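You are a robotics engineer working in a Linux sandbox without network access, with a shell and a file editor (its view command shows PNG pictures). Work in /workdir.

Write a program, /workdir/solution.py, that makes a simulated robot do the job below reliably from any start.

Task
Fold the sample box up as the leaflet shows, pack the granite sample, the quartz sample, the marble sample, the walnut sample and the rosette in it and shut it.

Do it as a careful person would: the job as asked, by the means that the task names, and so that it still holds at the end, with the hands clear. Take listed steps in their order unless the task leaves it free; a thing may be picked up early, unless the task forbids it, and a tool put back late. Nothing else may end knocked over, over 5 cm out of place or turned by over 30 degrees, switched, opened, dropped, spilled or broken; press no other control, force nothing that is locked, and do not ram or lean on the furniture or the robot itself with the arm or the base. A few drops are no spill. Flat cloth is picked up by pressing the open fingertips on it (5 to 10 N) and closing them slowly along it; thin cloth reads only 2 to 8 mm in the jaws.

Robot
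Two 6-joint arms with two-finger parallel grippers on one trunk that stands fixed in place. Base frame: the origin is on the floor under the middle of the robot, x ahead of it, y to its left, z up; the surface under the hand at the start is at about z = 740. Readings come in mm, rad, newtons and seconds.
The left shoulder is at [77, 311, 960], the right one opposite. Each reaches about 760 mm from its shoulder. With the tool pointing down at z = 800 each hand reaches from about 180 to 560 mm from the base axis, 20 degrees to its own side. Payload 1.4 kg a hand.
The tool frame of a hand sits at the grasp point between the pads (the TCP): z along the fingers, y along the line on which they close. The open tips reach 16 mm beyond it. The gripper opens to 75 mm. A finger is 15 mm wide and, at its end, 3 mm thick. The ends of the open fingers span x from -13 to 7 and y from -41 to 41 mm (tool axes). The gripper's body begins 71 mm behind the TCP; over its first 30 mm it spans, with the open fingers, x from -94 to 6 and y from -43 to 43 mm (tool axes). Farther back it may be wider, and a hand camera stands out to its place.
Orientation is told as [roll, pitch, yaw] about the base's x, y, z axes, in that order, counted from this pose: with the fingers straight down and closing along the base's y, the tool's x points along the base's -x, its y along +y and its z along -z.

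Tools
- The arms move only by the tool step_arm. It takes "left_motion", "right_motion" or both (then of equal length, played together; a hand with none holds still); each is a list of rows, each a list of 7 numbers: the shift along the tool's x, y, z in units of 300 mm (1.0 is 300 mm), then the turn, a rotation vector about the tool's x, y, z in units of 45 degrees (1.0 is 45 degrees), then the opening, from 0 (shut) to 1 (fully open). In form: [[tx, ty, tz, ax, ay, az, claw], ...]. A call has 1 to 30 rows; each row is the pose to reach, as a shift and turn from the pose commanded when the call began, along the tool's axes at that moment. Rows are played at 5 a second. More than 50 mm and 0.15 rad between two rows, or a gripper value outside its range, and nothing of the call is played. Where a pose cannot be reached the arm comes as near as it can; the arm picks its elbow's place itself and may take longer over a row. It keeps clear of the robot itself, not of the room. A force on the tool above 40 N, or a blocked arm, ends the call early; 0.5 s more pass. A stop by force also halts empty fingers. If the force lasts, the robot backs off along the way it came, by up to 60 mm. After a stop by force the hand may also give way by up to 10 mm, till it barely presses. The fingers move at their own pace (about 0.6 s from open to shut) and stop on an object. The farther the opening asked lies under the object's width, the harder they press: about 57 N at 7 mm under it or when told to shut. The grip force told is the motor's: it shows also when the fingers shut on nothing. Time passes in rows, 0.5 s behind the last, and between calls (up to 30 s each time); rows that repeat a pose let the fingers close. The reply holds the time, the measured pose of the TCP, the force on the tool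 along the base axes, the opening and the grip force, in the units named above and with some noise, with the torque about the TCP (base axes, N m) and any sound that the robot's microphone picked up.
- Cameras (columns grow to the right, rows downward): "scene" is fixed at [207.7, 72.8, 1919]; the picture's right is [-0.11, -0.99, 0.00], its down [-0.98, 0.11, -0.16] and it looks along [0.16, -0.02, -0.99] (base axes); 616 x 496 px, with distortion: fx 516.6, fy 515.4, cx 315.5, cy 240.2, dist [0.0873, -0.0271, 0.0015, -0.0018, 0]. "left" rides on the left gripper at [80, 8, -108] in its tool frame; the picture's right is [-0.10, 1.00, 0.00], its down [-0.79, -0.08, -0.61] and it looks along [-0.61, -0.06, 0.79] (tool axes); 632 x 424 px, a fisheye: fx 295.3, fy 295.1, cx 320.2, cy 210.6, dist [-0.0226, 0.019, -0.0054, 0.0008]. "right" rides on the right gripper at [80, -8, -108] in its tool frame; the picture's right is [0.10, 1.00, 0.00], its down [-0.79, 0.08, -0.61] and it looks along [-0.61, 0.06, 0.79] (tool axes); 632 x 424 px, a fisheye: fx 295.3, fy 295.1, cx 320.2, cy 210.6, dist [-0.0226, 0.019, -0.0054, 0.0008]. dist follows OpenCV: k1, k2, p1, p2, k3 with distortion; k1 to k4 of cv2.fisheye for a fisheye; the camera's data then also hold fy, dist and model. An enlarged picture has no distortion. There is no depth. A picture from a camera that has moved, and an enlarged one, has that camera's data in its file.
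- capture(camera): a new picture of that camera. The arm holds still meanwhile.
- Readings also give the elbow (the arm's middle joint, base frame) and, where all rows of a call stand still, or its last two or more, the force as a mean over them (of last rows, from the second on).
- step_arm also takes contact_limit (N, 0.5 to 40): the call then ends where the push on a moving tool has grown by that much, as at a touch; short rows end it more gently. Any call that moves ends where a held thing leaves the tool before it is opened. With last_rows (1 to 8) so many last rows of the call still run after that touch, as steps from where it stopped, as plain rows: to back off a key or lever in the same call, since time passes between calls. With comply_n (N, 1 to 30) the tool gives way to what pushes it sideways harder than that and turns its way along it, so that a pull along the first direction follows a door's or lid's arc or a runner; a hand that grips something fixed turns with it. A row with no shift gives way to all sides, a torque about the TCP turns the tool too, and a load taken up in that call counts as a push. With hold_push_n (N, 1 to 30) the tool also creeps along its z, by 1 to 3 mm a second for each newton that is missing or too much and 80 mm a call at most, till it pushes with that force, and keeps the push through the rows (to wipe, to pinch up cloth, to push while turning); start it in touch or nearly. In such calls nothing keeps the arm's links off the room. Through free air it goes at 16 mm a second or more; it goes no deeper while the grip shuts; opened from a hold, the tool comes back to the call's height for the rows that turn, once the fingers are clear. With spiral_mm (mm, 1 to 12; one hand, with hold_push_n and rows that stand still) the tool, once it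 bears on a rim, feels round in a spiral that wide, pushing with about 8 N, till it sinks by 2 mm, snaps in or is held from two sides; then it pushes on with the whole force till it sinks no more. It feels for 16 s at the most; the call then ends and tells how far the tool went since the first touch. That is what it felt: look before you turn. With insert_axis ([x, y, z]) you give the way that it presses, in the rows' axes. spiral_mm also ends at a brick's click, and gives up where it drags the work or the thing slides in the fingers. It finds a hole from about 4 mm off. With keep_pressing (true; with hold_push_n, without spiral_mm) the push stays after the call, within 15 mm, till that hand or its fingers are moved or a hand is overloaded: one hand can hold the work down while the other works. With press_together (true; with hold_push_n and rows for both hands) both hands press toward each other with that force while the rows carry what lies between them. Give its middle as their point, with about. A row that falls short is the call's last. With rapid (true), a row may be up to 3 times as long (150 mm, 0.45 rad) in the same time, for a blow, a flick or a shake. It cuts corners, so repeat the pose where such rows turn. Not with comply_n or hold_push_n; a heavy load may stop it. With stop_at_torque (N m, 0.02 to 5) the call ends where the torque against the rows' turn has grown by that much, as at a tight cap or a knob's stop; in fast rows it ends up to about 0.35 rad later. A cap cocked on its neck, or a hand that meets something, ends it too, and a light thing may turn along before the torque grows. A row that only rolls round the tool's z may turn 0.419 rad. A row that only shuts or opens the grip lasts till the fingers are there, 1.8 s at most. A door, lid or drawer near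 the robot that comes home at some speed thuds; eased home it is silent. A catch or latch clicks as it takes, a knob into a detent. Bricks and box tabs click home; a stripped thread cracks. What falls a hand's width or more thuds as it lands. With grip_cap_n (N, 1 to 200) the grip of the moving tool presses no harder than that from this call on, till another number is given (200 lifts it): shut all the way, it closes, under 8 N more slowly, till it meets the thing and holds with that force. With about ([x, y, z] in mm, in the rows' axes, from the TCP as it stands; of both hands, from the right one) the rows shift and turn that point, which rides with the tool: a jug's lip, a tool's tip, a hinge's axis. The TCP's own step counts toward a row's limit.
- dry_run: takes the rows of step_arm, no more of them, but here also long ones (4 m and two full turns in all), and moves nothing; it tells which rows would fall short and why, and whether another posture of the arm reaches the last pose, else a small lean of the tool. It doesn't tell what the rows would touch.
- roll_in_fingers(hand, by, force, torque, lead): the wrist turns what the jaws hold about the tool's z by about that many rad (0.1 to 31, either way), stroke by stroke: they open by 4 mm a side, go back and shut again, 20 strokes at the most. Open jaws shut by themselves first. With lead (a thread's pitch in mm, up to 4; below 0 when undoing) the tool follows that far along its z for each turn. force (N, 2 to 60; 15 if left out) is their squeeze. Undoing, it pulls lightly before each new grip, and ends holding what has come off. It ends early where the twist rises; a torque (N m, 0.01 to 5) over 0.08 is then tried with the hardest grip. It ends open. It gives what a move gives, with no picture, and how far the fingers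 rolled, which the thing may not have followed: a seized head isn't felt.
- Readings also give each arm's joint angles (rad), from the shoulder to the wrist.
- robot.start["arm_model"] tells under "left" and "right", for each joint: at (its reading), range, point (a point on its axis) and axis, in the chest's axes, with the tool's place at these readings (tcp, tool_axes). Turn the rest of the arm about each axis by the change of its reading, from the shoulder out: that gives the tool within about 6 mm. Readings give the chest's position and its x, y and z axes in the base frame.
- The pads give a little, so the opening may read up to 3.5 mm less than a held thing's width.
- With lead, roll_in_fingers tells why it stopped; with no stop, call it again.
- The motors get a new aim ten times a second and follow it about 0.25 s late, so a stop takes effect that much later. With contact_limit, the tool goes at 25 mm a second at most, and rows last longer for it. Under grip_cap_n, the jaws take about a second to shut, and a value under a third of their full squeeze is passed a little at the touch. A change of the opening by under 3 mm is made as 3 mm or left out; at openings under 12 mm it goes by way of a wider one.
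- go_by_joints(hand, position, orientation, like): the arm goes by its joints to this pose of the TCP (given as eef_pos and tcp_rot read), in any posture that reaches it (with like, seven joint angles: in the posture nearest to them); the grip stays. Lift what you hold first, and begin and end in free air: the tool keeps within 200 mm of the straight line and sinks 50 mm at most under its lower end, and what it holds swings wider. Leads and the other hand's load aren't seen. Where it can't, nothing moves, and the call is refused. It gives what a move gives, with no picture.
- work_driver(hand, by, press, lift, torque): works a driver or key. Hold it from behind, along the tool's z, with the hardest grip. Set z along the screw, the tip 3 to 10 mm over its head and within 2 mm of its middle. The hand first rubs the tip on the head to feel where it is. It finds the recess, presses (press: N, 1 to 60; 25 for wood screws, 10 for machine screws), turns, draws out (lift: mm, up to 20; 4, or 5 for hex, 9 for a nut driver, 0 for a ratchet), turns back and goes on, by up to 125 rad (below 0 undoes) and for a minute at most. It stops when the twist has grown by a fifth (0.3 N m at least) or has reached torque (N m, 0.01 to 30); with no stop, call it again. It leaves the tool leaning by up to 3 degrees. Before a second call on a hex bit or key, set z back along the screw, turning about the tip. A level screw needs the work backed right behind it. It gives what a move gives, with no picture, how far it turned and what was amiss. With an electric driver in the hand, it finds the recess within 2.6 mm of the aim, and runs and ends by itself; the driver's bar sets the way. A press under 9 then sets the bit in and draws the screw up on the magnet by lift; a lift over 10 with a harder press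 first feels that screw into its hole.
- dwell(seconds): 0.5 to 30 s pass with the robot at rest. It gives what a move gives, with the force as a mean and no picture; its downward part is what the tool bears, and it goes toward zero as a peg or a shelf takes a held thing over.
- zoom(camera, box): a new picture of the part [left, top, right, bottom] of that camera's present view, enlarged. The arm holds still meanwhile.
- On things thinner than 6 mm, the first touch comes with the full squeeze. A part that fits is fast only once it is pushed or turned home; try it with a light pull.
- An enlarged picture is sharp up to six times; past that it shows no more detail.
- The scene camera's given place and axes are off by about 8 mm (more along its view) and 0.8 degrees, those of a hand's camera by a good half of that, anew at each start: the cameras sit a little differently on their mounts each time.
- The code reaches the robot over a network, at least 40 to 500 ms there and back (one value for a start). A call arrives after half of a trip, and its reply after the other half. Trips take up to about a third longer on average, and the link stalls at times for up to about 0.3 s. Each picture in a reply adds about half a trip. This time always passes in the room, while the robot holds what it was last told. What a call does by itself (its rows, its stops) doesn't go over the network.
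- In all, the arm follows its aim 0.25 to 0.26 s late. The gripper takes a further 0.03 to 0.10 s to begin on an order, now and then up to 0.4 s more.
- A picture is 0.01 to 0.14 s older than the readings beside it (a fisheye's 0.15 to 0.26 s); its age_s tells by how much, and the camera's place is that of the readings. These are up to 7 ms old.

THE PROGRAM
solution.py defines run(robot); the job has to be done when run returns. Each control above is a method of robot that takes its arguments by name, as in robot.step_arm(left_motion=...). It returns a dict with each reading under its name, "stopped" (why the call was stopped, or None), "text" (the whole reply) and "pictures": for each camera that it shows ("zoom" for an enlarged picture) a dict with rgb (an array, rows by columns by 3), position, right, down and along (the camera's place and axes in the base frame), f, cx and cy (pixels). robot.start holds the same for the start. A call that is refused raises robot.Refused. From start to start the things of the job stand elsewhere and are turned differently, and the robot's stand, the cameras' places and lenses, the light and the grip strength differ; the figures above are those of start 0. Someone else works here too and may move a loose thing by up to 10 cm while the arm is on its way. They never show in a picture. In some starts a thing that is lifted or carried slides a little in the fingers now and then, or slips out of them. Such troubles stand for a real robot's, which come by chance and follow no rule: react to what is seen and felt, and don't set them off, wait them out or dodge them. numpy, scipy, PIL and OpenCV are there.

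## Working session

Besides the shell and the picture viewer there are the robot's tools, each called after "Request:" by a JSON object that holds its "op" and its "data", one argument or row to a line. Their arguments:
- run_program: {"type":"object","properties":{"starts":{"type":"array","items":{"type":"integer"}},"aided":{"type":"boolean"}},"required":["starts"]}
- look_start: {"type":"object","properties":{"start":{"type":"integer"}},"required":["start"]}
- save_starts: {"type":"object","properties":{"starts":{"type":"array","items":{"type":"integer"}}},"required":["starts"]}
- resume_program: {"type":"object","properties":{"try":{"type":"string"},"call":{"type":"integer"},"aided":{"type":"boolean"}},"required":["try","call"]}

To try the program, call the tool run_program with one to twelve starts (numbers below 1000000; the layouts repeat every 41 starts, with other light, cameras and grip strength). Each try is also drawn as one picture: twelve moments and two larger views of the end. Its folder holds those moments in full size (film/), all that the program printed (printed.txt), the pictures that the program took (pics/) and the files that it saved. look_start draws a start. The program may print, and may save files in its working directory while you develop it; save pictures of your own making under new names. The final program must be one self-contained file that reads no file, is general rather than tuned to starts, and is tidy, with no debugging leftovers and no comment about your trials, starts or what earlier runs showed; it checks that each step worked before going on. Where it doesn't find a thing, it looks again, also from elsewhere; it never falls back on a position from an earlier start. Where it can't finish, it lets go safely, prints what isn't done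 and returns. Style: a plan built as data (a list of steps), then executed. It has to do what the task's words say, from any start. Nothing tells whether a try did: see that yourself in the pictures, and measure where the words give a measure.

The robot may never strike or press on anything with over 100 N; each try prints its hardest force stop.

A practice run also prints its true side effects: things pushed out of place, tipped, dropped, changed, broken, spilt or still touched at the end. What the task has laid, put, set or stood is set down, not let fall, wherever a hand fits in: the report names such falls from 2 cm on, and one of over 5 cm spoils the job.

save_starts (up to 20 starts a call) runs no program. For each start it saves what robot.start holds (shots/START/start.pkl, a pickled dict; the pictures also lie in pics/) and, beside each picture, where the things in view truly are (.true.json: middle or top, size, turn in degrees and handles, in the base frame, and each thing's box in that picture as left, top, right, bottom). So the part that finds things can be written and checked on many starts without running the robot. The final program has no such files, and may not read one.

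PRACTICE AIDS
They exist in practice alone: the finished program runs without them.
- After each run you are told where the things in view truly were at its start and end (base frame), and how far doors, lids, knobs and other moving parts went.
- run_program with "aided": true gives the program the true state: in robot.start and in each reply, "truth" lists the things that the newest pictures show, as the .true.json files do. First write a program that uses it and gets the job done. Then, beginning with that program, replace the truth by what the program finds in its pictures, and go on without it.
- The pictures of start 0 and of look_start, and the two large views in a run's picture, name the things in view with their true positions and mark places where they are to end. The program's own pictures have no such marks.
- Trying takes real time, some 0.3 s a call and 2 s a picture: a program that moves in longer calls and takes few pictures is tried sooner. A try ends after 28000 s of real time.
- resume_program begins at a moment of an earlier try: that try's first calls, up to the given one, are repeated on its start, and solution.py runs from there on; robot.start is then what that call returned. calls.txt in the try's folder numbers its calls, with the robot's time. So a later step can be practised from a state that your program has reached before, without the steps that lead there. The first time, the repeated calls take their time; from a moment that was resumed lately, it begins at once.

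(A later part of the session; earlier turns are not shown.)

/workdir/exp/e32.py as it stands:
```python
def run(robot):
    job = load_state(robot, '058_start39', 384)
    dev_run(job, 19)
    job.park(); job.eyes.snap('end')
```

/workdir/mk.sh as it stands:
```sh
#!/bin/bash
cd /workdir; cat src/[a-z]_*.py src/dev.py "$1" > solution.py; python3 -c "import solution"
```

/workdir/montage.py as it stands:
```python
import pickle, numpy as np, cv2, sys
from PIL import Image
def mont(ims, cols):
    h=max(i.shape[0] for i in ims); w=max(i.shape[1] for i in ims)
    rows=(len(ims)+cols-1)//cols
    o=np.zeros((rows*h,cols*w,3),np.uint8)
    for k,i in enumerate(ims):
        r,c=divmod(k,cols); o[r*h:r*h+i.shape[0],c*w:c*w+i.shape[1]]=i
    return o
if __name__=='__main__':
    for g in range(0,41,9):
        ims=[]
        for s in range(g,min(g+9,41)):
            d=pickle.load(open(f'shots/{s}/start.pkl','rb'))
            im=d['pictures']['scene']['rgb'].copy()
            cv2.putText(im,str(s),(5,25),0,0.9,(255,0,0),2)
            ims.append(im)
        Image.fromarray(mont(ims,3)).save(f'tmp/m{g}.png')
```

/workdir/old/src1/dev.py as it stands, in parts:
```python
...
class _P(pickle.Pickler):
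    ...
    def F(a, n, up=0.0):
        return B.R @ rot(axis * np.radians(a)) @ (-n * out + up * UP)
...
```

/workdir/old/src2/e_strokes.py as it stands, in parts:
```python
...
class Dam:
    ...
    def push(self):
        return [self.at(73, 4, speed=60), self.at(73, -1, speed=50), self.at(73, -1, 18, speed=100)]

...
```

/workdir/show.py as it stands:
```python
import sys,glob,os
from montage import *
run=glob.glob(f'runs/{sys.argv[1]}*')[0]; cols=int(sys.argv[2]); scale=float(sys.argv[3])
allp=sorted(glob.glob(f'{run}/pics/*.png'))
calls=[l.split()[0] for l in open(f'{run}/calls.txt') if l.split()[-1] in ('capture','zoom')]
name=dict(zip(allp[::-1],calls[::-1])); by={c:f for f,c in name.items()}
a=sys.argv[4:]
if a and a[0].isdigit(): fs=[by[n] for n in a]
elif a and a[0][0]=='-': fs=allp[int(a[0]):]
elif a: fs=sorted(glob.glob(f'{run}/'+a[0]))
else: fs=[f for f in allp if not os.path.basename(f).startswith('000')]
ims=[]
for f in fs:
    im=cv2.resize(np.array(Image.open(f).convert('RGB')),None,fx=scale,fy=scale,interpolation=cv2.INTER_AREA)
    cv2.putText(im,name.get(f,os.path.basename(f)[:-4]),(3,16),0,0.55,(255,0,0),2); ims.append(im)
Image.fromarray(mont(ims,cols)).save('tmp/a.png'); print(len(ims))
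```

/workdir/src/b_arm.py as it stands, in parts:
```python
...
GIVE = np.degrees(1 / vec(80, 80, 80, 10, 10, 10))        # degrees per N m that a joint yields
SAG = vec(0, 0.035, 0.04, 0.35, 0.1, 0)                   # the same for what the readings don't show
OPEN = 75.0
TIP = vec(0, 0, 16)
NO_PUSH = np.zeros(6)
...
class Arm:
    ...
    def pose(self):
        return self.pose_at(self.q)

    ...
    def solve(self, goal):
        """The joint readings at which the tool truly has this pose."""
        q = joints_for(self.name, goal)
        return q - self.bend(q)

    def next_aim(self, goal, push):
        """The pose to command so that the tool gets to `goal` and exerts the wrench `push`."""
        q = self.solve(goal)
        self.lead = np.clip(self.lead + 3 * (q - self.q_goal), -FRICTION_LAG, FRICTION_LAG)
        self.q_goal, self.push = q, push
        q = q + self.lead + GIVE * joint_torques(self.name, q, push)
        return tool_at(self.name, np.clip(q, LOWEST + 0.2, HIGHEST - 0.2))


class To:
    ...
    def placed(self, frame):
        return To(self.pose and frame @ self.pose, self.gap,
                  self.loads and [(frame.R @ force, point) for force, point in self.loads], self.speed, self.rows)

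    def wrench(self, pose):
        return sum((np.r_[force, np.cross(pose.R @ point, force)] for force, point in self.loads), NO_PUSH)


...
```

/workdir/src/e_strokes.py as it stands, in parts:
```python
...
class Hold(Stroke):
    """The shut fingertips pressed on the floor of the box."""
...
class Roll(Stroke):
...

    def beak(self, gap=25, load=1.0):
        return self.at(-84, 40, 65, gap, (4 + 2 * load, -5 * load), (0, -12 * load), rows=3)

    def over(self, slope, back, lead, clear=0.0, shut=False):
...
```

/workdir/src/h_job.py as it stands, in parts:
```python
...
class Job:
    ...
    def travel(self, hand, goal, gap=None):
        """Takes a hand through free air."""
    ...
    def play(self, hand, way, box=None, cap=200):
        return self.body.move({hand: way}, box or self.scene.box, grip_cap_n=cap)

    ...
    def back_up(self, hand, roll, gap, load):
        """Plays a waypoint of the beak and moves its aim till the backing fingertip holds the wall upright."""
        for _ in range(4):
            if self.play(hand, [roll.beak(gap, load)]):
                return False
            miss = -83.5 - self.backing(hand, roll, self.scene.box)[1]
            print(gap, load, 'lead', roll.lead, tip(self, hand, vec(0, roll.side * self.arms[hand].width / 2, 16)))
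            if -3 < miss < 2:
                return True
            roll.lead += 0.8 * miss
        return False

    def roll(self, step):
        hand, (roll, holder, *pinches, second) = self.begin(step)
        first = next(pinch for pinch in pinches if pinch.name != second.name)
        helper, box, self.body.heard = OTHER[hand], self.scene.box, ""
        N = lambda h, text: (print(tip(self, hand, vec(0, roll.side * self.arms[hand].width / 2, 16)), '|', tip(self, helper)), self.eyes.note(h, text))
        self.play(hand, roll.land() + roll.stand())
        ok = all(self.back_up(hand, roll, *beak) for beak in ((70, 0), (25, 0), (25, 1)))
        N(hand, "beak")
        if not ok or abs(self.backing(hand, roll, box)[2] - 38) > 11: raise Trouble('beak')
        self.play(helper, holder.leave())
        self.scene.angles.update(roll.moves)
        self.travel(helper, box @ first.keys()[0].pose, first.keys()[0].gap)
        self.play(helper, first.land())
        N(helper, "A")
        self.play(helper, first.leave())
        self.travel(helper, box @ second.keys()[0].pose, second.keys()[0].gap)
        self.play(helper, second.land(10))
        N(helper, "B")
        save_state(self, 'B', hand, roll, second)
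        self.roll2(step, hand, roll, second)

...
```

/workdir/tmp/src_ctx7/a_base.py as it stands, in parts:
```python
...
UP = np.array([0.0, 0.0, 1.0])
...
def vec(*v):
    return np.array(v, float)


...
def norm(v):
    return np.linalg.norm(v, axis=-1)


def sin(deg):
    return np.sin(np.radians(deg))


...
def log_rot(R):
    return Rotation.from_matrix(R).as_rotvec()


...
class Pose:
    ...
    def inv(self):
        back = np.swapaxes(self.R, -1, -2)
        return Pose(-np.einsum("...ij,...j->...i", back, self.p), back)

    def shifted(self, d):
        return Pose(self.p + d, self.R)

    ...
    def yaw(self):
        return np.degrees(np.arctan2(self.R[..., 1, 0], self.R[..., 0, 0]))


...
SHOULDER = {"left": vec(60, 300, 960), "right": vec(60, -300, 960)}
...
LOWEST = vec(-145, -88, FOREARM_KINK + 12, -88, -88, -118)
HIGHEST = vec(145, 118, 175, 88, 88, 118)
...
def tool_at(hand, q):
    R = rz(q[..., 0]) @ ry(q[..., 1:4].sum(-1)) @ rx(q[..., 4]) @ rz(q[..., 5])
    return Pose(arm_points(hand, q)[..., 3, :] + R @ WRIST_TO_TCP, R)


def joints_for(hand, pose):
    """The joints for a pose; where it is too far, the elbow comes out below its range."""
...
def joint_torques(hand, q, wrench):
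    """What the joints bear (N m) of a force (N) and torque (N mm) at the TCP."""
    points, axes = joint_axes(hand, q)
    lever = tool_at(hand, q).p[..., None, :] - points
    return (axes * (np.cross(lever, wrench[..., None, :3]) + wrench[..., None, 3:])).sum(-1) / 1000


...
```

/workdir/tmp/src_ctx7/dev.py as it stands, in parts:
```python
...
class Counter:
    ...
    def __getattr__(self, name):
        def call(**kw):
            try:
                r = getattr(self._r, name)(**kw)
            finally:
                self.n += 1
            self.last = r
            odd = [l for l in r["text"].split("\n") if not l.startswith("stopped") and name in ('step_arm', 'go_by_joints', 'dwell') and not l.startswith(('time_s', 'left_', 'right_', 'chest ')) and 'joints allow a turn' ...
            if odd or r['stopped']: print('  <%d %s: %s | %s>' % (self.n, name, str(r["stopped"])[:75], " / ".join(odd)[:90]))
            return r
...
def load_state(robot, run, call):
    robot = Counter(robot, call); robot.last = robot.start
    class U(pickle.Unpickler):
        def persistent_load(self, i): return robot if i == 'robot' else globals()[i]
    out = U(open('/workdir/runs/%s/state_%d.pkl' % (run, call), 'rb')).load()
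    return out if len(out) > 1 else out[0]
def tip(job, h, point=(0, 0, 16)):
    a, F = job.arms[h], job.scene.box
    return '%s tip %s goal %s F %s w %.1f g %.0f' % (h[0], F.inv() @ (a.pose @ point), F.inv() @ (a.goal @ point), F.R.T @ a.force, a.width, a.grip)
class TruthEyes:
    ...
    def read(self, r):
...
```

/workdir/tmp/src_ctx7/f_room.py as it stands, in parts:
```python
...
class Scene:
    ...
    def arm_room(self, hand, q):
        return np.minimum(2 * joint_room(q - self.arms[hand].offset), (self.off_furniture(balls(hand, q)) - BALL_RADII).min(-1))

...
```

View /workdir/runs/062_start39/film.png

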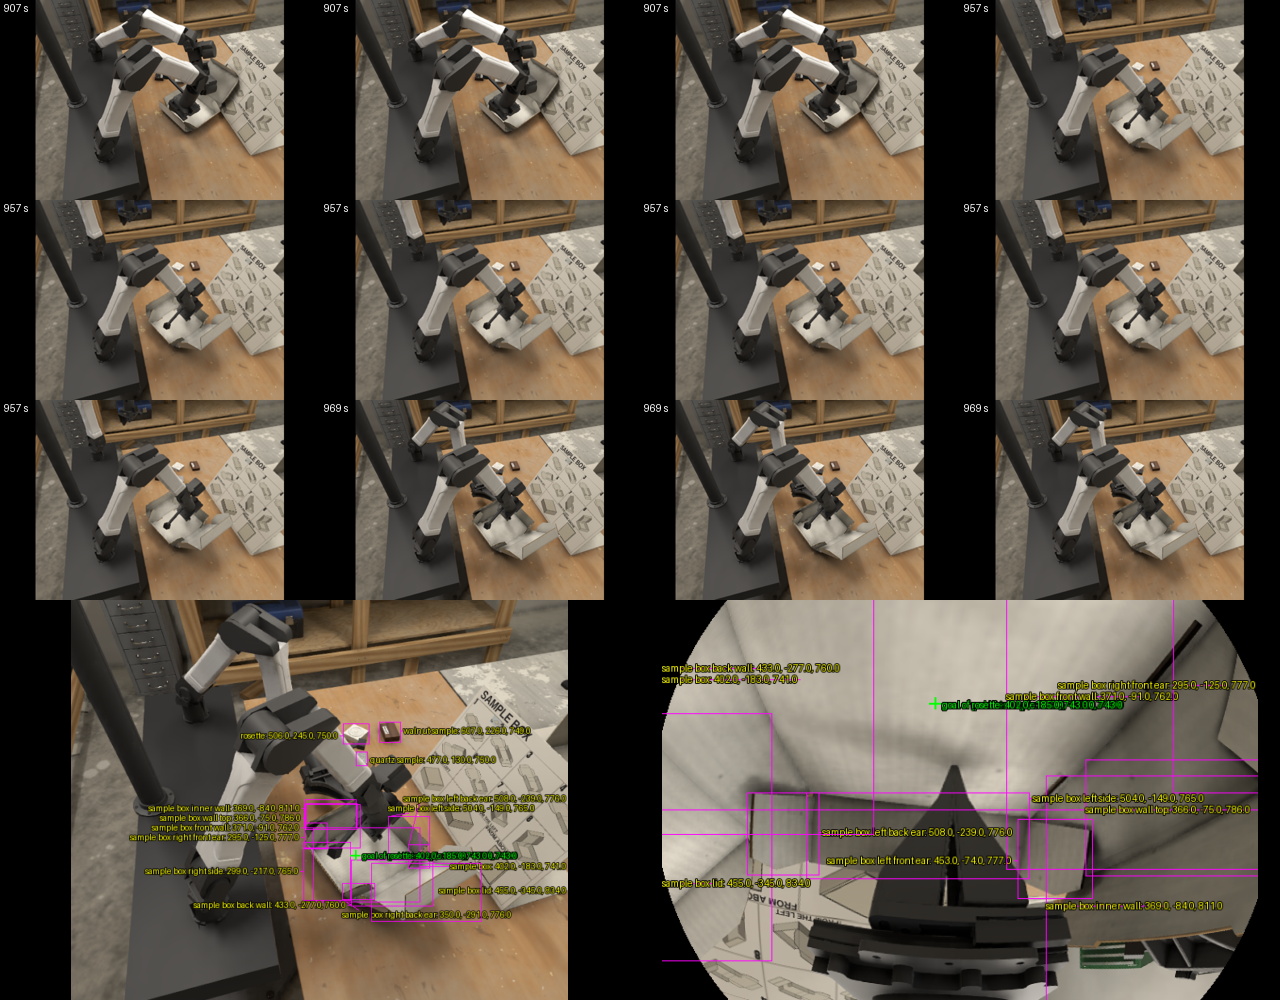

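```bash
cd /workdir && python3 - <<'E'
p='src/h_job.py'; s=open(p).read()
s=s.replace("""        ok = all(self.back_up(hand, roll, *beak) for beak in ((70, 0), (25, 0), (25, 1)))
""","""        ok = self.back_up(hand, roll, 70, 0)
        for load in (0, 0.2, 0.4, 0.6, 0.8):
            ok = ok and not self.play(hand, [roll.beak(25, load)])
            print(load, tip(self, hand, vec(0, roll.side * self.arms[hand].width / 2, 16)))
        ok = ok and self.back_up(hand, roll, 25, 1)
""")
open(p,'w').write(s)
p='src/dev.py'; s=open(p).read()
s=s.replace("""    return '%s tip %s goal %s F %s w %.1f g %.0f' % (h[0], F.inv() @ (a.pose @ point), F.inv() @ (a.goal @ point), F.R.T @ a.force, a.width, a.grip)""",
"""    d = a.told.inv() @ a.aim
    return '%s tip %s goal %s F %s w %.1f g %.0f off %.0f/%.2f' % (h[0], F.inv() @ (a.pose @ point), F.inv() @ (a.goal @ point), F.R.T @ a.force, a.width, a.grip, norm(d.p), norm(log_rot(d.R)))""")
s=s.replace("""print('  <%d %s: %s | %s>' % (self.n, name, str(r["stopped"])[:75], " / ".join(odd)[:90]))""","""print('  <%d %s of %d rows: %s | %s>' % (self.n, name, len(kw.get('left_motion') or kw.get('right_motion') or ()), str(r["stopped"])[:75], " / ".join(odd)[:90]))""")
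open(p,'w').write(s)
E
./mk.sh exp/e32.py
```

```text
(no output)
```

Request:
{"op": "resume_program", "data": {
  "try": "058_start39",
  "call": 384,
  "aided": true
}}

```text
start 39: the program crashed; ended at 971 s after 23 calls; force stops 0; side effects: none; picture: runs/063_start39/film.png
truly, at the start (base frame, mm): sample box middle [420.0, -113.0, 741.0], turned -165.0 degrees; granite sample middle [377.0, 186.0, 750.0], turned 70.0 degrees; sample box inside top [420.0, -114.0, 743.0], turned -165.0 degrees; quartz sample middle [477.0, 130.0, 750.0], turned -102.0 degrees; marble sample middle [259.0, 308.0, 750.0], turned 135.0 degrees; walnut sample middle [607.0, 226.0, 749.0], turned -94.0 degrees; rosette middle [506.0, 245.0, 750.0], turned -142.0 degrees; sample box right front ear middle [275.0, -39.0, 741.0], turned to -0.0 degrees (shut 90.0, open 0.0); sample box inner wall middle [378.0, 47.0, 741.0], turned to -0.0 degrees (shut 90.0, open 0.0); sample box right side middle [301.0, -143.0, 741.0], turned to 0.0 degrees (shut 90.0, open 0.0); sample box front wall middle [393.0, -9.0, 741.0], turned to -0.0 degrees (shut 90.0, open 0.0); sample box wall top middle [386.0, 19.0, 741.0], turned to -0.0 degrees (shut 90.0, open 0.0); sample box left front ear middle [511.0, 22.0, 741.0], turned to -0.0 degrees (shut 90.0, open 0.0); sample box right back ear middle [328.0, -246.0, 741.0], turned to 0.0 degrees (shut 90.0, open 0.0); sample box back wall middle [447.0, -216.0, 741.0], turned to -0.0 degrees (shut 90.0, open 0.0); sample box left side middle [538.0, -82.0, 741.0], turned to 0.0 degrees (shut 90.0, open 0.0)
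truly, at the end (base frame, mm): sample box middle [407.0, -190.0, 741.0], turned -166.0 degrees; sample box inside top [408.0, -192.0, 743.0], turned -166.0 degrees; quartz sample middle [477.0, 130.0, 750.0], turned -102.0 degrees; walnut sample middle [607.0, 226.0, 749.0], turned -94.0 degrees; rosette middle [506.0, 245.0, 750.0], turned -142.0 degrees; sample box wall top middle [379.0, -79.0, 785.0], turned to -0.3 degrees (shut 90.0, open 0.0); sample box inner wall middle [381.0, -86.0, 811.0], turned to 59.3 degrees (shut 90.0, open 0.0); sample box front wall middle [383.0, -96.0, 762.0], turned to 52.4 degrees (shut 90.0, open 0.0); sample box left front ear middle [465.0, -84.0, 776.0], turned to 69.5 degrees (shut 90.0, open 0.0); sample box left side middle [512.0, -163.0, 765.0], turned to 64.5 degrees (shut 90.0, open 0.0); sample box right front ear middle [305.0, -125.0, 776.0], turned to 69.7 degrees (shut 90.0, open 0.0); sample box left back ear middle [509.0, -253.0, 776.0], turned to 73.3 degrees (shut 90.0, open 0.0); sample box back wall middle [432.0, -286.0, 761.0], turned to 47.9 degrees (shut 90.0, open 0.0); sample box right side middle [303.0, -217.0, 765.0], turned to 64.8 degrees (shut 90.0, open 0.0); sample box right back ear middle [349.0, -294.0, 776.0], turned to 73.3 degrees (shut 90.0, open 0.0); sample box lid middle [449.0, -352.0, 836.0], turned to -0.2 degrees (shut 90.0, open 0.0)
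truly, parts that move: sample box right front ear turns from 90 (shut) to 0 (open) degrees: -0 at the start, -0 to 107.7 on the way, 69.7 at the end; sample box inner wall turns from 90 (shut) to 0 (open) degrees: -0 at the start, -0 to 59.3 on the way, 59.3 at the end; sample box right side turns from 90 (shut) to 0 (open) degrees: 0 at the start, 0 to 64.8 on the way, 64.8 at the end; sample box front wall turns from 90 (shut) to 0 (open) degrees: -0 at the start, -0 to 95.2 on the way, 52.4 at the end; sample box wall top turns from 90 (shut) to 0 (open) degrees: -0 at the start, -1.4 to -0 on the way, -0.3 at the end; sample box left front ear turns from 90 (shut) to 0 (open) degrees: -0 at the start, -0 to 107.9 on the way, 69.5 at the end; sample box right back ear turns from 90 (shut) to 0 (open) degrees: 0 at the start, 0 to 73.4 on the way, 73.3 at the end; sample box back wall turns from 90 (shut) to 0 (open) degrees: -0 at the start, -0 to 52.2 on the way, 47.9 at the end
[state 384 t=907] before step 19 roll the inner wall in
70 0 lead 0.0 l tip [-51.4 -85.7  36.2] goal [-50.  -84.5  39. ] F [-0.  -6.6  0.9] w 72.2 g 1 off 26/0.09
70 0 lead 1.7535614442234193 l tip [-51.2 -83.9  36. ] goal [-50.  -82.7  39. ] F [-0.7 -5.1  1. ] w 72.2 g 1 off 24/0.09
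0 l tip [-52.2 -78.5  44.7] goal [-50.  -82.4  39.8] F [-0.3 -3.4  3.3] w 25.4 g 0 off 11/0.06
0.2 l tip [-51.9 -79.1  42.9] goal [-50.  -82.4  39.6] F [-0.3 -2.8  5.1] w 25.7 g 2 off 19/0.05
0.4 l tip [-51.6 -79.4  40.8] goal [-50.  -82.5  39.5] F [-0.6 -3.8  8.9] w 25.9 g 3 off 48/0.16
0.6 l tip [-51.1 -80.1  38.5] goal [-50.  -82.5  39.4] F [-0.3 -2.1  7.7] w 26.2 g 4 off 77/0.26
0.8 l tip [-50.5 -81.4  35.7] goal [-50.  -82.6  39.3] F [-2.1 -0.1 13.6] w 26.4 g 5 off 105/0.37
  <406 step_arm of 3 rows: stopped in row 3 (left hand): the arm was blocked (hand on something outsid | >
l tip [-54.9 -73.6  51.7] goal [-54.9 -73.6  51.7] F [-1.   0.   1.3] w 25.3 g 0 off 0/0.00 | r tip [-47.6  16.2   5.9] goal [-47.6  16.2   5.9] F [ 0.2 -0.3  0.6] w 0.0 g 41 off 0/0.00
#407 left beak: box [407, -190, 741] y194 t0 IW=59 FW=52 LFE=70 LS=64 RFE=70 LBE=73 BW=48 RS=65
Traceback (most recent call last):
  File "solution.py", line 1688, in run
    dev_run(job, 19)
    ~~~~~~~^^^^^^^^^
  File "solution.py", line 1682, in dev_run
    step.do(job, step)
    ~~~~~~~^^^^^^^^^^^
  File "solution.py", line 1464, in roll
    if not ok or abs(self.backing(hand, roll, box)[2] - 38) > 11: raise Trouble('beak')
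                                                                  ^^^^^^^^^^^^^^^^^^^^^
<run_path>.Trouble: beak
```

```bash
cd /workdir && cat > exp/e34.py <<'E'
def run(robot):
    job = load_state(robot, '054_start39', 43)
    body, B = job.body, job.scene.box
    h = 'left'; arm = job.arms[h]
    az = np.degrees(np.arctan2(*(B.p - SHOULDER[h])[1::-1])) - B.yaw()
    for lean, toward, cam, gap in ((58, az + 180, 90, 0), (58, az + 180, 90, 25), (40, az + 180, 90, 0), (25, az + 180, 0, 0), (45, az + 130, 90, 0)):
        hold = Hold((0, -40), toward + cam, lean, toward)
        if job.scene.arm_room(h, joints_for(h, B @ hold.at(0).pose)) < 0: hold = Hold((0, -40), toward - cam, lean, toward)
        print('lean', lean, gap, joints_for(h, B @ hold.at(0).pose))
        def at(z, n=0, **k):
            t = hold.at(z, n, **k); t.gap = gap; t.pose = t.pose.shifted(UP * gap / 2 * sin(lean)); return t
        job.travel(h, B @ at(85).pose, gap)
        job.play(h, [at(8), at(-1, speed=50)])
        last = ''
        for n in np.arange(10, 39, 2):
            to = at(-1, n, rows=2).placed(B); q = arm.solve(to.pose); dq = GIVE * joint_torques(h, q, to.wrench(to.pose))
            d = tool_at(h, q).inv() @ tool_at(h, q + dq)
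            stop = job.play(h, [at(-1, n, rows=2)])
            if stop:
                print('   last ok', last); print('   STOP at', n, 'dq', dq, 'off %.0f/%.2f' % (norm(d.p), norm(log_rot(d.R))), str(stop)[:70]); break
            last = '%d %s dq %s' % (n, tip(job, h), joints_for(h, arm.aim) - arm.q)
        else: print('   no stop', last)
        job.play(h, [at(-1), at(40)])
E
./mk.sh exp/e34.py
```

```text
(no output)
```

Request:
{"op": "resume_program", "data": {
  "try": "054_start39",
  "call": 43,
  "aided": true
}}

```text
start 39: the program ran to its end; ended at 123 s after 54 calls; force stops 0; side effects: none; picture: runs/064_start39/film.png
truly, at the start (base frame, mm): sample box middle [420.0, -113.0, 741.0], turned -165.0 degrees; granite sample middle [377.0, 186.0, 750.0], turned 70.0 degrees; sample box inside top [420.0, -114.0, 743.0], turned -165.0 degrees; quartz sample middle [477.0, 130.0, 750.0], turned -102.0 degrees; marble sample middle [259.0, 308.0, 750.0], turned 135.0 degrees; walnut sample middle [607.0, 226.0, 749.0], turned -94.0 degrees; rosette middle [506.0, 245.0, 750.0], turned -142.0 degrees; sample box right front ear middle [275.0, -39.0, 741.0], turned to -0.0 degrees (shut 90.0, open 0.0); sample box inner wall middle [378.0, 47.0, 741.0], turned to -0.0 degrees (shut 90.0, open 0.0); sample box right side middle [301.0, -143.0, 741.0], turned to 0.0 degrees (shut 90.0, open 0.0); sample box front wall middle [393.0, -9.0, 741.0], turned to -0.0 degrees (shut 90.0, open 0.0); sample box wall top middle [386.0, 19.0, 741.0], turned to -0.0 degrees (shut 90.0, open 0.0); sample box left front ear middle [511.0, 22.0, 741.0], turned to -0.0 degrees (shut 90.0, open 0.0); sample box right back ear middle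 [328.0, -246.0, 741.0], turned to 0.0 degrees (shut 90.0, open 0.0); sample box back wall middle [447.0, -216.0, 741.0], turned to -0.0 degrees (shut 90.0, open 0.0); sample box left side middle [538.0, -82.0, 741.0], turned to 0.0 degrees (shut 90.0, open 0.0)
truly, at the end (base frame, mm): sample box middle [423.0, -115.0, 742.0], turned -166.0 degrees; granite sample middle [377.0, 186.0, 750.0], turned 70.0 degrees; sample box inside top [423.0, -117.0, 743.0], turned -166.0 degrees; quartz sample middle [477.0, 130.0, 750.0], turned -102.0 degrees; marble sample middle [259.0, 308.0, 750.0], turned 135.0 degrees; rosette middle [506.0, 245.0, 750.0], turned -142.0 degrees; sample box front wall middle [397.0, -11.0, 742.0], turned to 0.0 degrees (shut 90.0, open 0.0); sample box wall top middle [390.0, 17.0, 742.0], turned to -0.0 degrees (shut 90.0, open 0.0); sample box inner wall middle [383.0, 45.0, 742.0], turned to -0.0 degrees (shut 90.0, open 0.0); sample box left front ear middle [515.0, 19.0, 742.0], turned to 0.0 degrees (shut 90.0, open 0.0); sample box left side middle [542.0, -85.0, 742.0], turned to 0.0 degrees (shut 90.0, open 0.0); sample box right side middle [305.0, -145.0, 742.0], turned to 0.0 degrees (shut 90.0, open 0.0); sample box back wall middle [449.0, -219.0, 741.0], turned to -0.0 degrees (shut 90.0, open 0.0); sample box left back ear middle [567.0, -189.0, 742.0], turned to 0.0 degrees (shut 90.0, open 0.0); sample box right back ear middle [331.0, -248.0, 742.0], turned to 0.0 degrees (shut 90.0, open 0.0); sample box lid middle [474.0, -318.0, 741.0], turned to 0.0 degrees (shut 90.0, open 0.0)
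truly, parts that move: sample box right front ear turns from 90 (shut) to 0 (open) degrees: -0 at the start, -0 to -0 on the way, 0 at the end; sample box inner wall turns from 90 (shut) to 0 (open) degrees: -0 at the start, -0 to -0 on the way, -0 at the end; sample box right side turns from 90 (shut) to 0 (open) degrees: 0 at the start, 0 to 0 on the way, 0 at the end; sample box front wall turns from 90 (shut) to 0 (open) degrees: -0 at the start, -0 to -0 on the way, 0 at the end; sample box wall top turns from 90 (shut) to 0 (open) degrees: -0 at the start, -0 to -0 on the way, -0 at the end; sample box left front ear turns from 90 (shut) to 0 (open) degrees: -0 at the start, -0 to -0 on the way, 0 at the end; sample box right back ear turns from 90 (shut) to 0 (open) degrees: 0 at the start, 0 to 0 on the way, 0 at the end; sample box back wall turns from 90 (shut) to 0 (open) degrees: -0 at the start, -0 to -0 on the way, -0 at the end
lean 58 0 [-39.   51.5 126.3 -55.4   8.4 -84.7]
  <48 step_arm of 2 rows: stopped in row 2 (left hand): the arm was blocked (hand on something outsid | >
   last ok 12 l tip [  3.1 -40.6  -1.6] goal [ -0.7 -38.6   4.5] F [ 2.5 -4.1 13.6] w 0.0 g 41 off 108/0.35 dq [-0.1  3.9  2.1 14.  -2.8  2.5]
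   STOP at 14 dq [ 0.   4.9  2.8 16.8 -2.9  3. ] off 133/0.43 stopped in row 2 (left hand): the arm was blocked (hand on something o
lean 58 25 [-39.   51.5 126.3 -55.4   8.4 -84.7]
  <55 step_arm of 2 rows: stopped in row 2 (left hand): the arm was blocked (hand on something outsid | >
   last ok 10 l tip [ -1.8 -38.8  10.1] goal [ -0.7 -38.6  15.1] F [ 1.2 -3.4 15.2] w 24.2 g 0 off 93/0.29 dq [-0.3  3.2  2.6 10.9 -2.5  2.1]
   STOP at 12 dq [ 0.   4.2  2.5 14.4 -2.5  2.6] off 114/0.37 stopped in row 2 (left hand): the arm was blocked (hand on something o
lean 40 0 [-39.9  44.4 114.5 -18.6   5.7 -83.1]
  <63 step_arm of 2 rows: stopped in row 2 (left hand): the arm was blocked; the commanded pose is no | >
   last ok 12 l tip [  1.9 -42.4  -1.5] goal [ -1.  -38.    3.9] F [ 1.7 -2.  14. ] w 0.0 g 41 off 98/0.30 dq [-0.2  4.3  2.3 10.1 -3.5  1.6]
   STOP at 14 dq [ 0.   4.9  3.1 12.8 -3.9  2.4] off 120/0.37 stopped in row 2 (left hand): the arm was blocked; the commanded pose 
lean 25 0 [-46.8  51.4  82.9  20.7   0.9   1.9]
  <79 step_arm of 2 rows: stopped in row 2 (left hand): the arm was blocked (hand on something outsid | >
   last ok 28 l tip [  5.3 -44.6  -8.4] goal [ -2.3 -35.2   4.5] F [ 1.2 -0.1 25.6] w 0.0 g 42 off 152/0.44 dq [ 0.4  9.1  5.6 10.2 -0.1  0.2]
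   STOP at 30 dq [ 0.  10.6  6.2 12.3 -0.7  0.1] off 176/0.51 stopped in row 2 (left hand): the arm was blocked (hand on something o
lean 45 0 [-31.6  60.3  79.4  19.3  40.7 -30.6]
  <96 step_arm of 2 rows: stopped in row 2 (left hand): the arm was blocked; the commanded pose is no | >
   last ok 30 l tip [  4.2 -46.   -7.7] goal [  0.9 -38.1   4.1] F [-1.7  3.2 26.7] w 0.0 g 42 off 163/0.48 dq [  0.1   9.8   4.5   6.3 -20.2   5. ]
   STOP at 32 dq [  0.   10.9   5.6   7.4 -23.    5.9] off 186/0.55 stopped in row 2 (left hand): the arm was blocked; the commanded pose
```

```bash
cd /workdir && python3 - <<'E'
p='src/b_arm.py'; s=open(p).read()
s=s.replace("""        q = q + self.lead + GIVE * joint_torques(self.name, q, push)
        return tool_at(self.name, np.clip(q, LOWEST + 0.2, HIGHEST - 0.2))
""","""        give = GIVE * joint_torques(self.name, q, push)
        excess = norm(tool_at(self.name, q + give).p - tool_at(self.name, q).p) - LAG_PER_NEWTON * norm(push[:3])
        q = q + self.lead + give * LONGEST_LAG / max(excess, LONGEST_LAG)
        return tool_at(self.name, np.clip(q, LOWEST + 0.2, HIGHEST - 0.2))
""")
s=s.replace("""OPEN = 75.0
""","""LONGEST_LAG, LAG_PER_NEWTON = 42.0, 4.0                   # mm; an arm that trails its aim by more counts as blocked
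OPEN = 75.0
""")
open(p,'w').write(s)
p='src/e_strokes.py'; s=open(p).read()
s=s.replace("""    def beak(self, gap=25, load=1.0):
        return self.at(-84, 40, 65, gap, (4 + 2 * load, -5 * load), (0, -12 * load), rows=3)
""","""    def beak(self, gap=24, load=1.0):
        return self.at(-84, 40, 65 - 8 * load, gap, (4 + 1.5 * load, -4 * load), (0, -11 * load), rows=4)
""")
open(p,'w').write(s)
p='src/h_job.py'; s=open(p).read()
a=s.index("        ok = self.back_up(hand, roll, 70, 0)"); b=s.index("""        N(hand, "beak")""")
s=s[:a]+"""        ok = self.back_up(hand, roll, 70, 0) and not self.play(hand, [roll.beak(24, 0)]) and self.back_up(hand, roll, 24, 1)
"""+s[b:]
s=s.replace("miss = -83.5 - self.backing","miss = -84 - self.backing").replace("if -3 < miss < 2:","if abs(miss) < 2.5:")
open(p,'w').write(s)
E
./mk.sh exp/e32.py
```

```text
(no output)
```

Request:
{"op": "resume_program", "data": {
  "try": "058_start39",
  "call": 384,
  "aided": true
}}

```text
start 39: the program ran to its end; ended at 1020 s after 59 calls; force stops 0; side effects: none; picture: runs/065_start39/film.png
truly, at the start (base frame, mm): sample box middle [420.0, -113.0, 741.0], turned -165.0 degrees; granite sample middle [377.0, 186.0, 750.0], turned 70.0 degrees; sample box inside top [420.0, -114.0, 743.0], turned -165.0 degrees; quartz sample middle [477.0, 130.0, 750.0], turned -102.0 degrees; marble sample middle [259.0, 308.0, 750.0], turned 135.0 degrees; walnut sample middle [607.0, 226.0, 749.0], turned -94.0 degrees; rosette middle [506.0, 245.0, 750.0], turned -142.0 degrees; sample box right front ear middle [275.0, -39.0, 741.0], turned to -0.0 degrees (shut 90.0, open 0.0); sample box inner wall middle [378.0, 47.0, 741.0], turned to -0.0 degrees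 (shut 90.0, open 0.0); sample box right side middle [301.0, -143.0, 741.0], turned to 0.0 degrees (shut 90.0, open 0.0); sample box front wall middle [393.0, -9.0, 741.0], turned to -0.0 degrees (shut 90.0, open 0.0); sample box wall top middle [386.0, 19.0, 741.0], turned to -0.0 degrees (shut 90.0, open 0.0); sample box left front ear middle [511.0, 22.0, 741.0], turned to -0.0 degrees (shut 90.0, open 0.0); sample box right back ear middle [328.0, -246.0, 741.0], turned to 0.0 degrees (shut 90.0, open 0.0); sample box back wall middle [447.0, -216.0, 741.0], turned to -0.0 degrees (shut 90.0, open 0.0); sample box left side middle [538.0, -82.0, 741.0], turned to 0.0 degrees (shut 90.0, open 0.0)
truly, at the end (base frame, mm): sample box middle [434.0, -123.0, 741.0], turned -152.0 degrees; granite sample middle [377.0, 186.0, 750.0], turned 70.0 degrees; sample box inside top [435.0, -125.0, 743.0], turned -152.0 degrees; quartz sample middle [477.0, 130.0, 750.0], turned -102.0 degrees; marble sample middle [259.0, 308.0, 750.0], turned 135.0 degrees; walnut sample middle [607.0, 226.0, 749.0], turned -94.0 degrees; rosette middle [506.0, 245.0, 750.0], turned -142.0 degrees; sample box right lid wing middle [421.0, -314.0, 846.0], turned to 63.0 degrees (shut 90.0, open 0.0); sample box lid flap middle [537.0, -317.0, 903.0], turned to 70.4 degrees (shut 90.0, open 0.0); sample box right back ear middle [405.0, -236.0, 775.0], turned to 73.4 degrees (shut 90.0, open 0.0); sample box lid middle [515.0, -276.0, 831.0], turned to -0.7 degrees (shut 90.0, open 0.0); sample box right side middle [342.0, -172.0, 766.0], turned to 70.9 degrees (shut 90.0, open 0.0); sample box back wall middle [481.0, -211.0, 760.0], turned to 44.8 degrees (shut 90.0, open 0.0); sample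 box right front ear middle [325.0, -83.0, 775.0], turned to 73.2 degrees (shut 90.0, open 0.0)
truly, parts that move: sample box right front ear turns from 90 (shut) to 0 (open) degrees: -0 at the start, -0 to 114.6 on the way, 73.2 at the end; sample box inner wall turns from 90 (shut) to 0 (open) degrees: -0 at the start, -0 to 109.1 on the way, 64.8 at the end; sample box right side turns from 90 (shut) to 0 (open) degrees: 0 at the start, 0 to 92 on the way, 70.9 at the end; sample box front wall turns from 90 (shut) to 0 (open) degrees: -0 at the start, -0 to 98.5 on the way, 51.9 at the end; sample box wall top turns from 90 (shut) to 0 (open) degrees: -0 at the start, -1.5 to 6.9 on the way, 1.5 at the end; sample box left front ear turns from 90 (shut) to 0 (open) degrees: -0 at the start, -0 to 114.7 on the way, 73 at the end; sample box right back ear turns from 90 (shut) to 0 (open) degrees: 0 at the start, 0 to 88.7 on the way, 73.4 at the end; sample box back wall turns from 90 (shut) to 0 (open) degrees: -0 at the start, -0 to 52.2 on the way, 44.8 at the end
g 0 off 4/0.00
#424 left squeezed: box [425, -98, 741] y205 t0 WT=5 IW=84 FW=91 RFE=92 LFE=99 RS=78 LS=78 RBE=76 BW=46
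l tip [ 19.3 -66.1  50.6] goal [ 30.  -92.2  35.3] F [-0.  -5.1 17.1] w 32.8 g 13 off 64/0.13 | r tip [331.5 280.4 201. ] goal [332.4 279.8 204. ] F [-1.3  1.3 -0.5] w 44.2 g 0 off 4/0.00
#426 left squeezed: box [425, -98, 741] y205 t0 IW=89 WT=4 FW=91 RFE=92 LFE=99 RS=78 LS=79 RBE=76 BW=45
l tip [ 19.  -68.6  48. ] goal [ 30.  -92.5  29.4] F [-1.   0.5 23.3] w 27.4 g 15 off 90/0.21 | r tip [331.6 280.4 201. ] goal [332.4 279.8 204. ] F [-0.5  1.9  0.5] w 44.2 g 0 off 4/0.00
#428 left squeezed: box [425, -98, 741] y205 t0 WT=3 IW=95 FW=91 RFE=91 LFE=98 RS=79 LS=80 RBE=76 BW=45
l tip [ 20.2 -69.1  48. ] goal [ 30.  -94.   24.1] F [-2.9  0.4 25.4] w 16.3 g 54 off 101/0.24 | r tip [331.5 280.2 201. ] goal [332.4 279.8 204. ] F [-1.4  1.9  0.7] w 44.2 g 0 off 4/0.00
#430 left squeezed: box [425, -98, 741] y205 t0 IW=102 FW=91 RFE=90 LFE=97 RS=80 LS=81 RBE=77 BW=45
[state 430 t=-1] squeezed
l tip [ 22.7 -67.9  53.4] goal [ 30.  -85.3  25. ] F [-1.5 -6.7 14.5] w 15.5 g 8 off 69/0.18 | r tip [331.6 280.3 201. ] goal [332.4 279.8 204. ] F [-1.9  1.3 -0.1] w 44.2 g 0 off 4/0.00
#432 left palm: box [425, -98, 741] y205 t0 WT=4 IW=101 FW=91 RFE=91 LFE=97 RS=80 LS=82 RBE=77 BW=45
l tip [ 29.2 -69.5  44.8] goal [ 30.  -85.3  19. ] F [-10.2   1.4  28.8] w 15.4 g 8 off 127/0.32 | r tip [331.7 280.3 200.9] goal [332.4 279.8 204. ] F [-0.4  1.2  0.5] w 44.2 g 0 off 4/0.00
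#435 left pressed : box [422, -100, 741] y205 t0 WT=7 IW=107 FW=91 RFE=91 LFE=95 RS=82 LS=84 RBE=78 BW=45
l tip [ 29.2 -69.5  44.4] goal [ 30.  -85.2  19. ] F [-9.2  0.9 28.6] w 15.2 g 6 off 127/0.32 | r tip [331.7 280.1 200.9] goal [332.4 279.8 204. ] F [-0.7  0.8 -1. ] w 44.2 g 0 off 4/0.00
#437 left pressed : box [422, -100, 741] y205 t0 WT=7 IW=109 FW=90 RFE=91 LFE=91 RS=82 LS=82 RBE=79 BW=45
l tip [ 29.4 -69.6  44.3] goal [ 30.  -85.2  19. ] F [-9.8  1.4 28.9] w 15.2 g 6 off 126/0.32 | r tip [331.7 280.1 200.9] goal [332.4 279.8 204. ] F [ 0.   1.4 -0.2] w 44.2 g 0 off 4/0.00
#439 left pressed : box [422, -100, 741] y205 t0 WT=7 IW=109 FW=90 RFE=91 LFE=91 RS=82 LS=82 RBE=79 BW=45
#441 left {'front wall': 90, 'wall top': 85, 'inner wall': 95, 'right side': 89, 'left side': 89}: box [434, -123, 741] y208 t0 IW=65 FW=52 RFE=73 LFE=73 RS=71 LS=70 RBE=73 BW=45
FAILED roll the inner wall in
[state 441 t=-1] end
#443 end: box [434, -123, 741] y208 t0 RW=63 FLAP=70 RBE=73 RS=71 BW=45 RFE=73
```

```bash
cd /workdir && sed 's/ | r tip \[33.*//' runs/065_start39/printed.txt | cut -c1-215 | head -30; python3 show.py 065_start39 3 0.55 402 409 415 417 421 424 428 430 439
```

```text
[state 384 t=907] before step 19 roll the inner wall in
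70 0 lead 0.0 l tip [ 28.8 -83.8  37.8] goal [ 30.  -84.3  39.4] F [-0.2 -5.5  1.9] w 71.2 g 1 off 16/0.07
24 1 lead 0.0 l tip [ 27.7 -78.   39.1] goal [ 30.  -84.3  39.5] F [ 0.8 -1.6 12.2] w 25.0 g 6 off 67/0.25
24 1 lead -4.833966707693321 l tip [ 26.4 -80.3  39.2] goal [ 30.  -89.1  39.7] F [-1.3  1.7  7.8] w 24.7 g 4 off 69/0.25
24 1 lead -7.775443392806324 l tip [ 26.1 -83.3  39.3] goal [ 30.  -92.   39.7] F [ 0.4  1.3 10.3] w 24.7 g 4 off 68/0.24
l tip [ 26.1 -83.3  39.3] goal [ 30.  -92.   39.7] F [ 0.4  1.3 10.3] w 24.7 g 4 off 68/0.24 | r tip [-40.3  21.1   0.4] goal [-45.4  20.    4.5] F [ 1.2 -0.1 19.2] w 0.0 g 41 off 90/0.26
#403 left beak: box [414, -87, 741] y206 t0 IW=64 FW=94 RFE=110 LS=66 LBE=73 BW=50 LFE=110 RS=66
l tip [ 25.3 -84.5  39.2] goal [ 30.  -92.   39.7] F [0.4 0.5 9.9] w 24.7 g 4 off 67/0.24 | r tip [-95.7  26.9  30.5] goal [-93.8  25.   32.4] F [-6.   0.   1.1] w 2.8 g 42 off 4/0.01
#407 right A: box [414, -88, 741] y205 t0 WT=4 LS=92 IW=67 FW=91 LBE=89 RFE=108 LFE=109 BW=49 RS=66
l tip [ 22.9 -84.7  36.7] goal [ 30.  -92.   39.7] F [-0.6  1.6  8.4] w 24.6 g 4 off 65/0.23 | r tip [93.4 28.7 31.6] goal [93.8 25.  32.4] F [ 2.1  1.  10.7] w 2.6 g 54 off 20/0.05
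#411 right B: box [417, -88, 741] y206 t0 WT=5 RS=92 FW=89 IW=85 RFE=90 RBE=89 LFE=89 BW=47 RW=63
[state 411 t=-1] B
l tip [ 20.2 -83.   36.8] goal [ 30.  -91.9  36.5] F [ 0.6 -1.5  3.3] w 44.3 g 1 off 7/0.04 | r tip [93.5 27.9 31.8] goal [93.8 25.  32.4] F [ 3.8  0.6 10.8] w 2.8 g 54 off 20/0.05
#413 left rolled: box [417, -87, 741] y206 t0 IW=64 RS=92 FW=86 RFE=90 RBE=89 LFE=88 BW=47 RW=63
l tip [ 20.9 -80.2  35.2] goal [ 30.  -91.2  36.2] F [-0.3 -2.5 -1.7] w 52.7 g 1 off 20/0.07 | r tip [93.4 27.9 31.8] goal [93.8 25.  32.4] F [ 3.7  1.2 10.9] w 2.8 g 54 off 20/0.05
#415 left rolled: box [417, -87, 741] y206 t0 IW=64 RS=92 FW=89 RFE=90 RBE=89 LFE=93 BW=47 RW=63
l tip [ 21.4 -79.1  40.4] goal [ 30.  -91.   36.5] F [ 1.2 -9.   0.6] w 46.9 g 0 off 12/0.05 | r tip [93.2 28.2 31.7] goal [93.8 25.  32.4] F [2.9 0.2 9.2] w 2.6 g 54 off 20/0.05
#417 left rolled: box [418, -88, 741] y206 t0 WT=4 IW=68 RS=92 FW=90 RFE=90 RBE=89 LFE=96 BW=47 RW=63
l tip [ 21.9 -80.8  42.5] goal [ 30.  -91.6  36.2] F [ 0.2 -8.1  8.1] w 43.9 g 0 off 26/0.07 | r tip [93.2 28.3 31.7] goal [93.8 25.  32.4] F [ 3.3  0.2 10.5] w 2.6 g 54 off 20/0.05
#419 left rolled: box [418, -88, 741] y206 t0 WT=5 IW=73 RS=92 FW=91 RFE=90 RBE=89 LFE=98 BW=47 RW=63
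l tip [ 18.9 -72.4  41.2] goal [ 30.  -90.5  36.8] F [ 1.5 -4.1  4.3] w 41.3 g 1 off 26/0.07
#422 left alone: box [423, -95, 741] y205 t0 WT=3 IW=81 FW=90 RFE=90 LFE=96 RS=77 LS=76 RBE=76 BW=47
l tip [ 19.4 -69.2  45.8] goal [ 30.  -91.7  36.4] F [ 2.  -9.1 10.3] w 38.2 g 0 off 44/0.10
#424 left squeezed: box [425, -98, 741] y205 t0 WT=5 IW=84 FW=91 RFE=92 LFE=99 RS=78 LS=78 RBE=76 BW=46
l tip [ 19.3 -66.1  50.6] goal [ 30.  -92.2  35.3] F [-0.  -5.1 17.1] w 32.8 g 13 off 64/0.13
#426 left squeezed: box [425, -98, 741] y205 t0 IW=89 WT=4 FW=91 RFE=92 LFE=99 RS=78 LS=79 RBE=76 BW=45
l tip [ 19.  -68.6  48. ] goal [ 30.  -92.5  29.4] F [-1.   0.5 23.3] w 27.4 g 15 off 90/0.21
#428 left squeezed: box [425, -98, 741] y205 t0 WT=3 IW=95 FW=91 RFE=91 LFE=98 RS=79 LS=80 RBE=76 BW=45
l tip [ 20.2 -69.1  48. ] goal [ 30.  -94.   24.1] F [-2.9  0.4 25.4] w 16.3 g 54 off 101/0.24
#430 left squeezed: box [425, -98, 741] y205 t0 IW=102 FW=91 RFE=90 LFE=97 RS=80 LS=81 RBE=77 BW=45Traceback (most recent call last):
  File "/workdir/show.py", line 8, in <module>
    if a and a[0].isdigit(): fs=[by[n] for n in a]
                                 ~~^^^
KeyError: '402'
```

View /workdir/tmp/a.png

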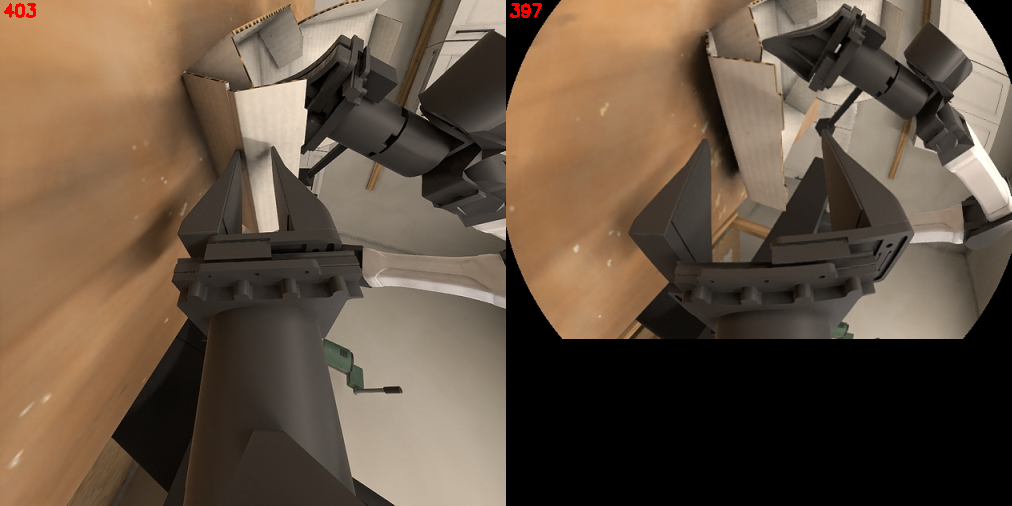

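```bash
cd /workdir && python3 show.py 065_start39 3 0.62 411 417 419 422 426 430
```

```text
6
```

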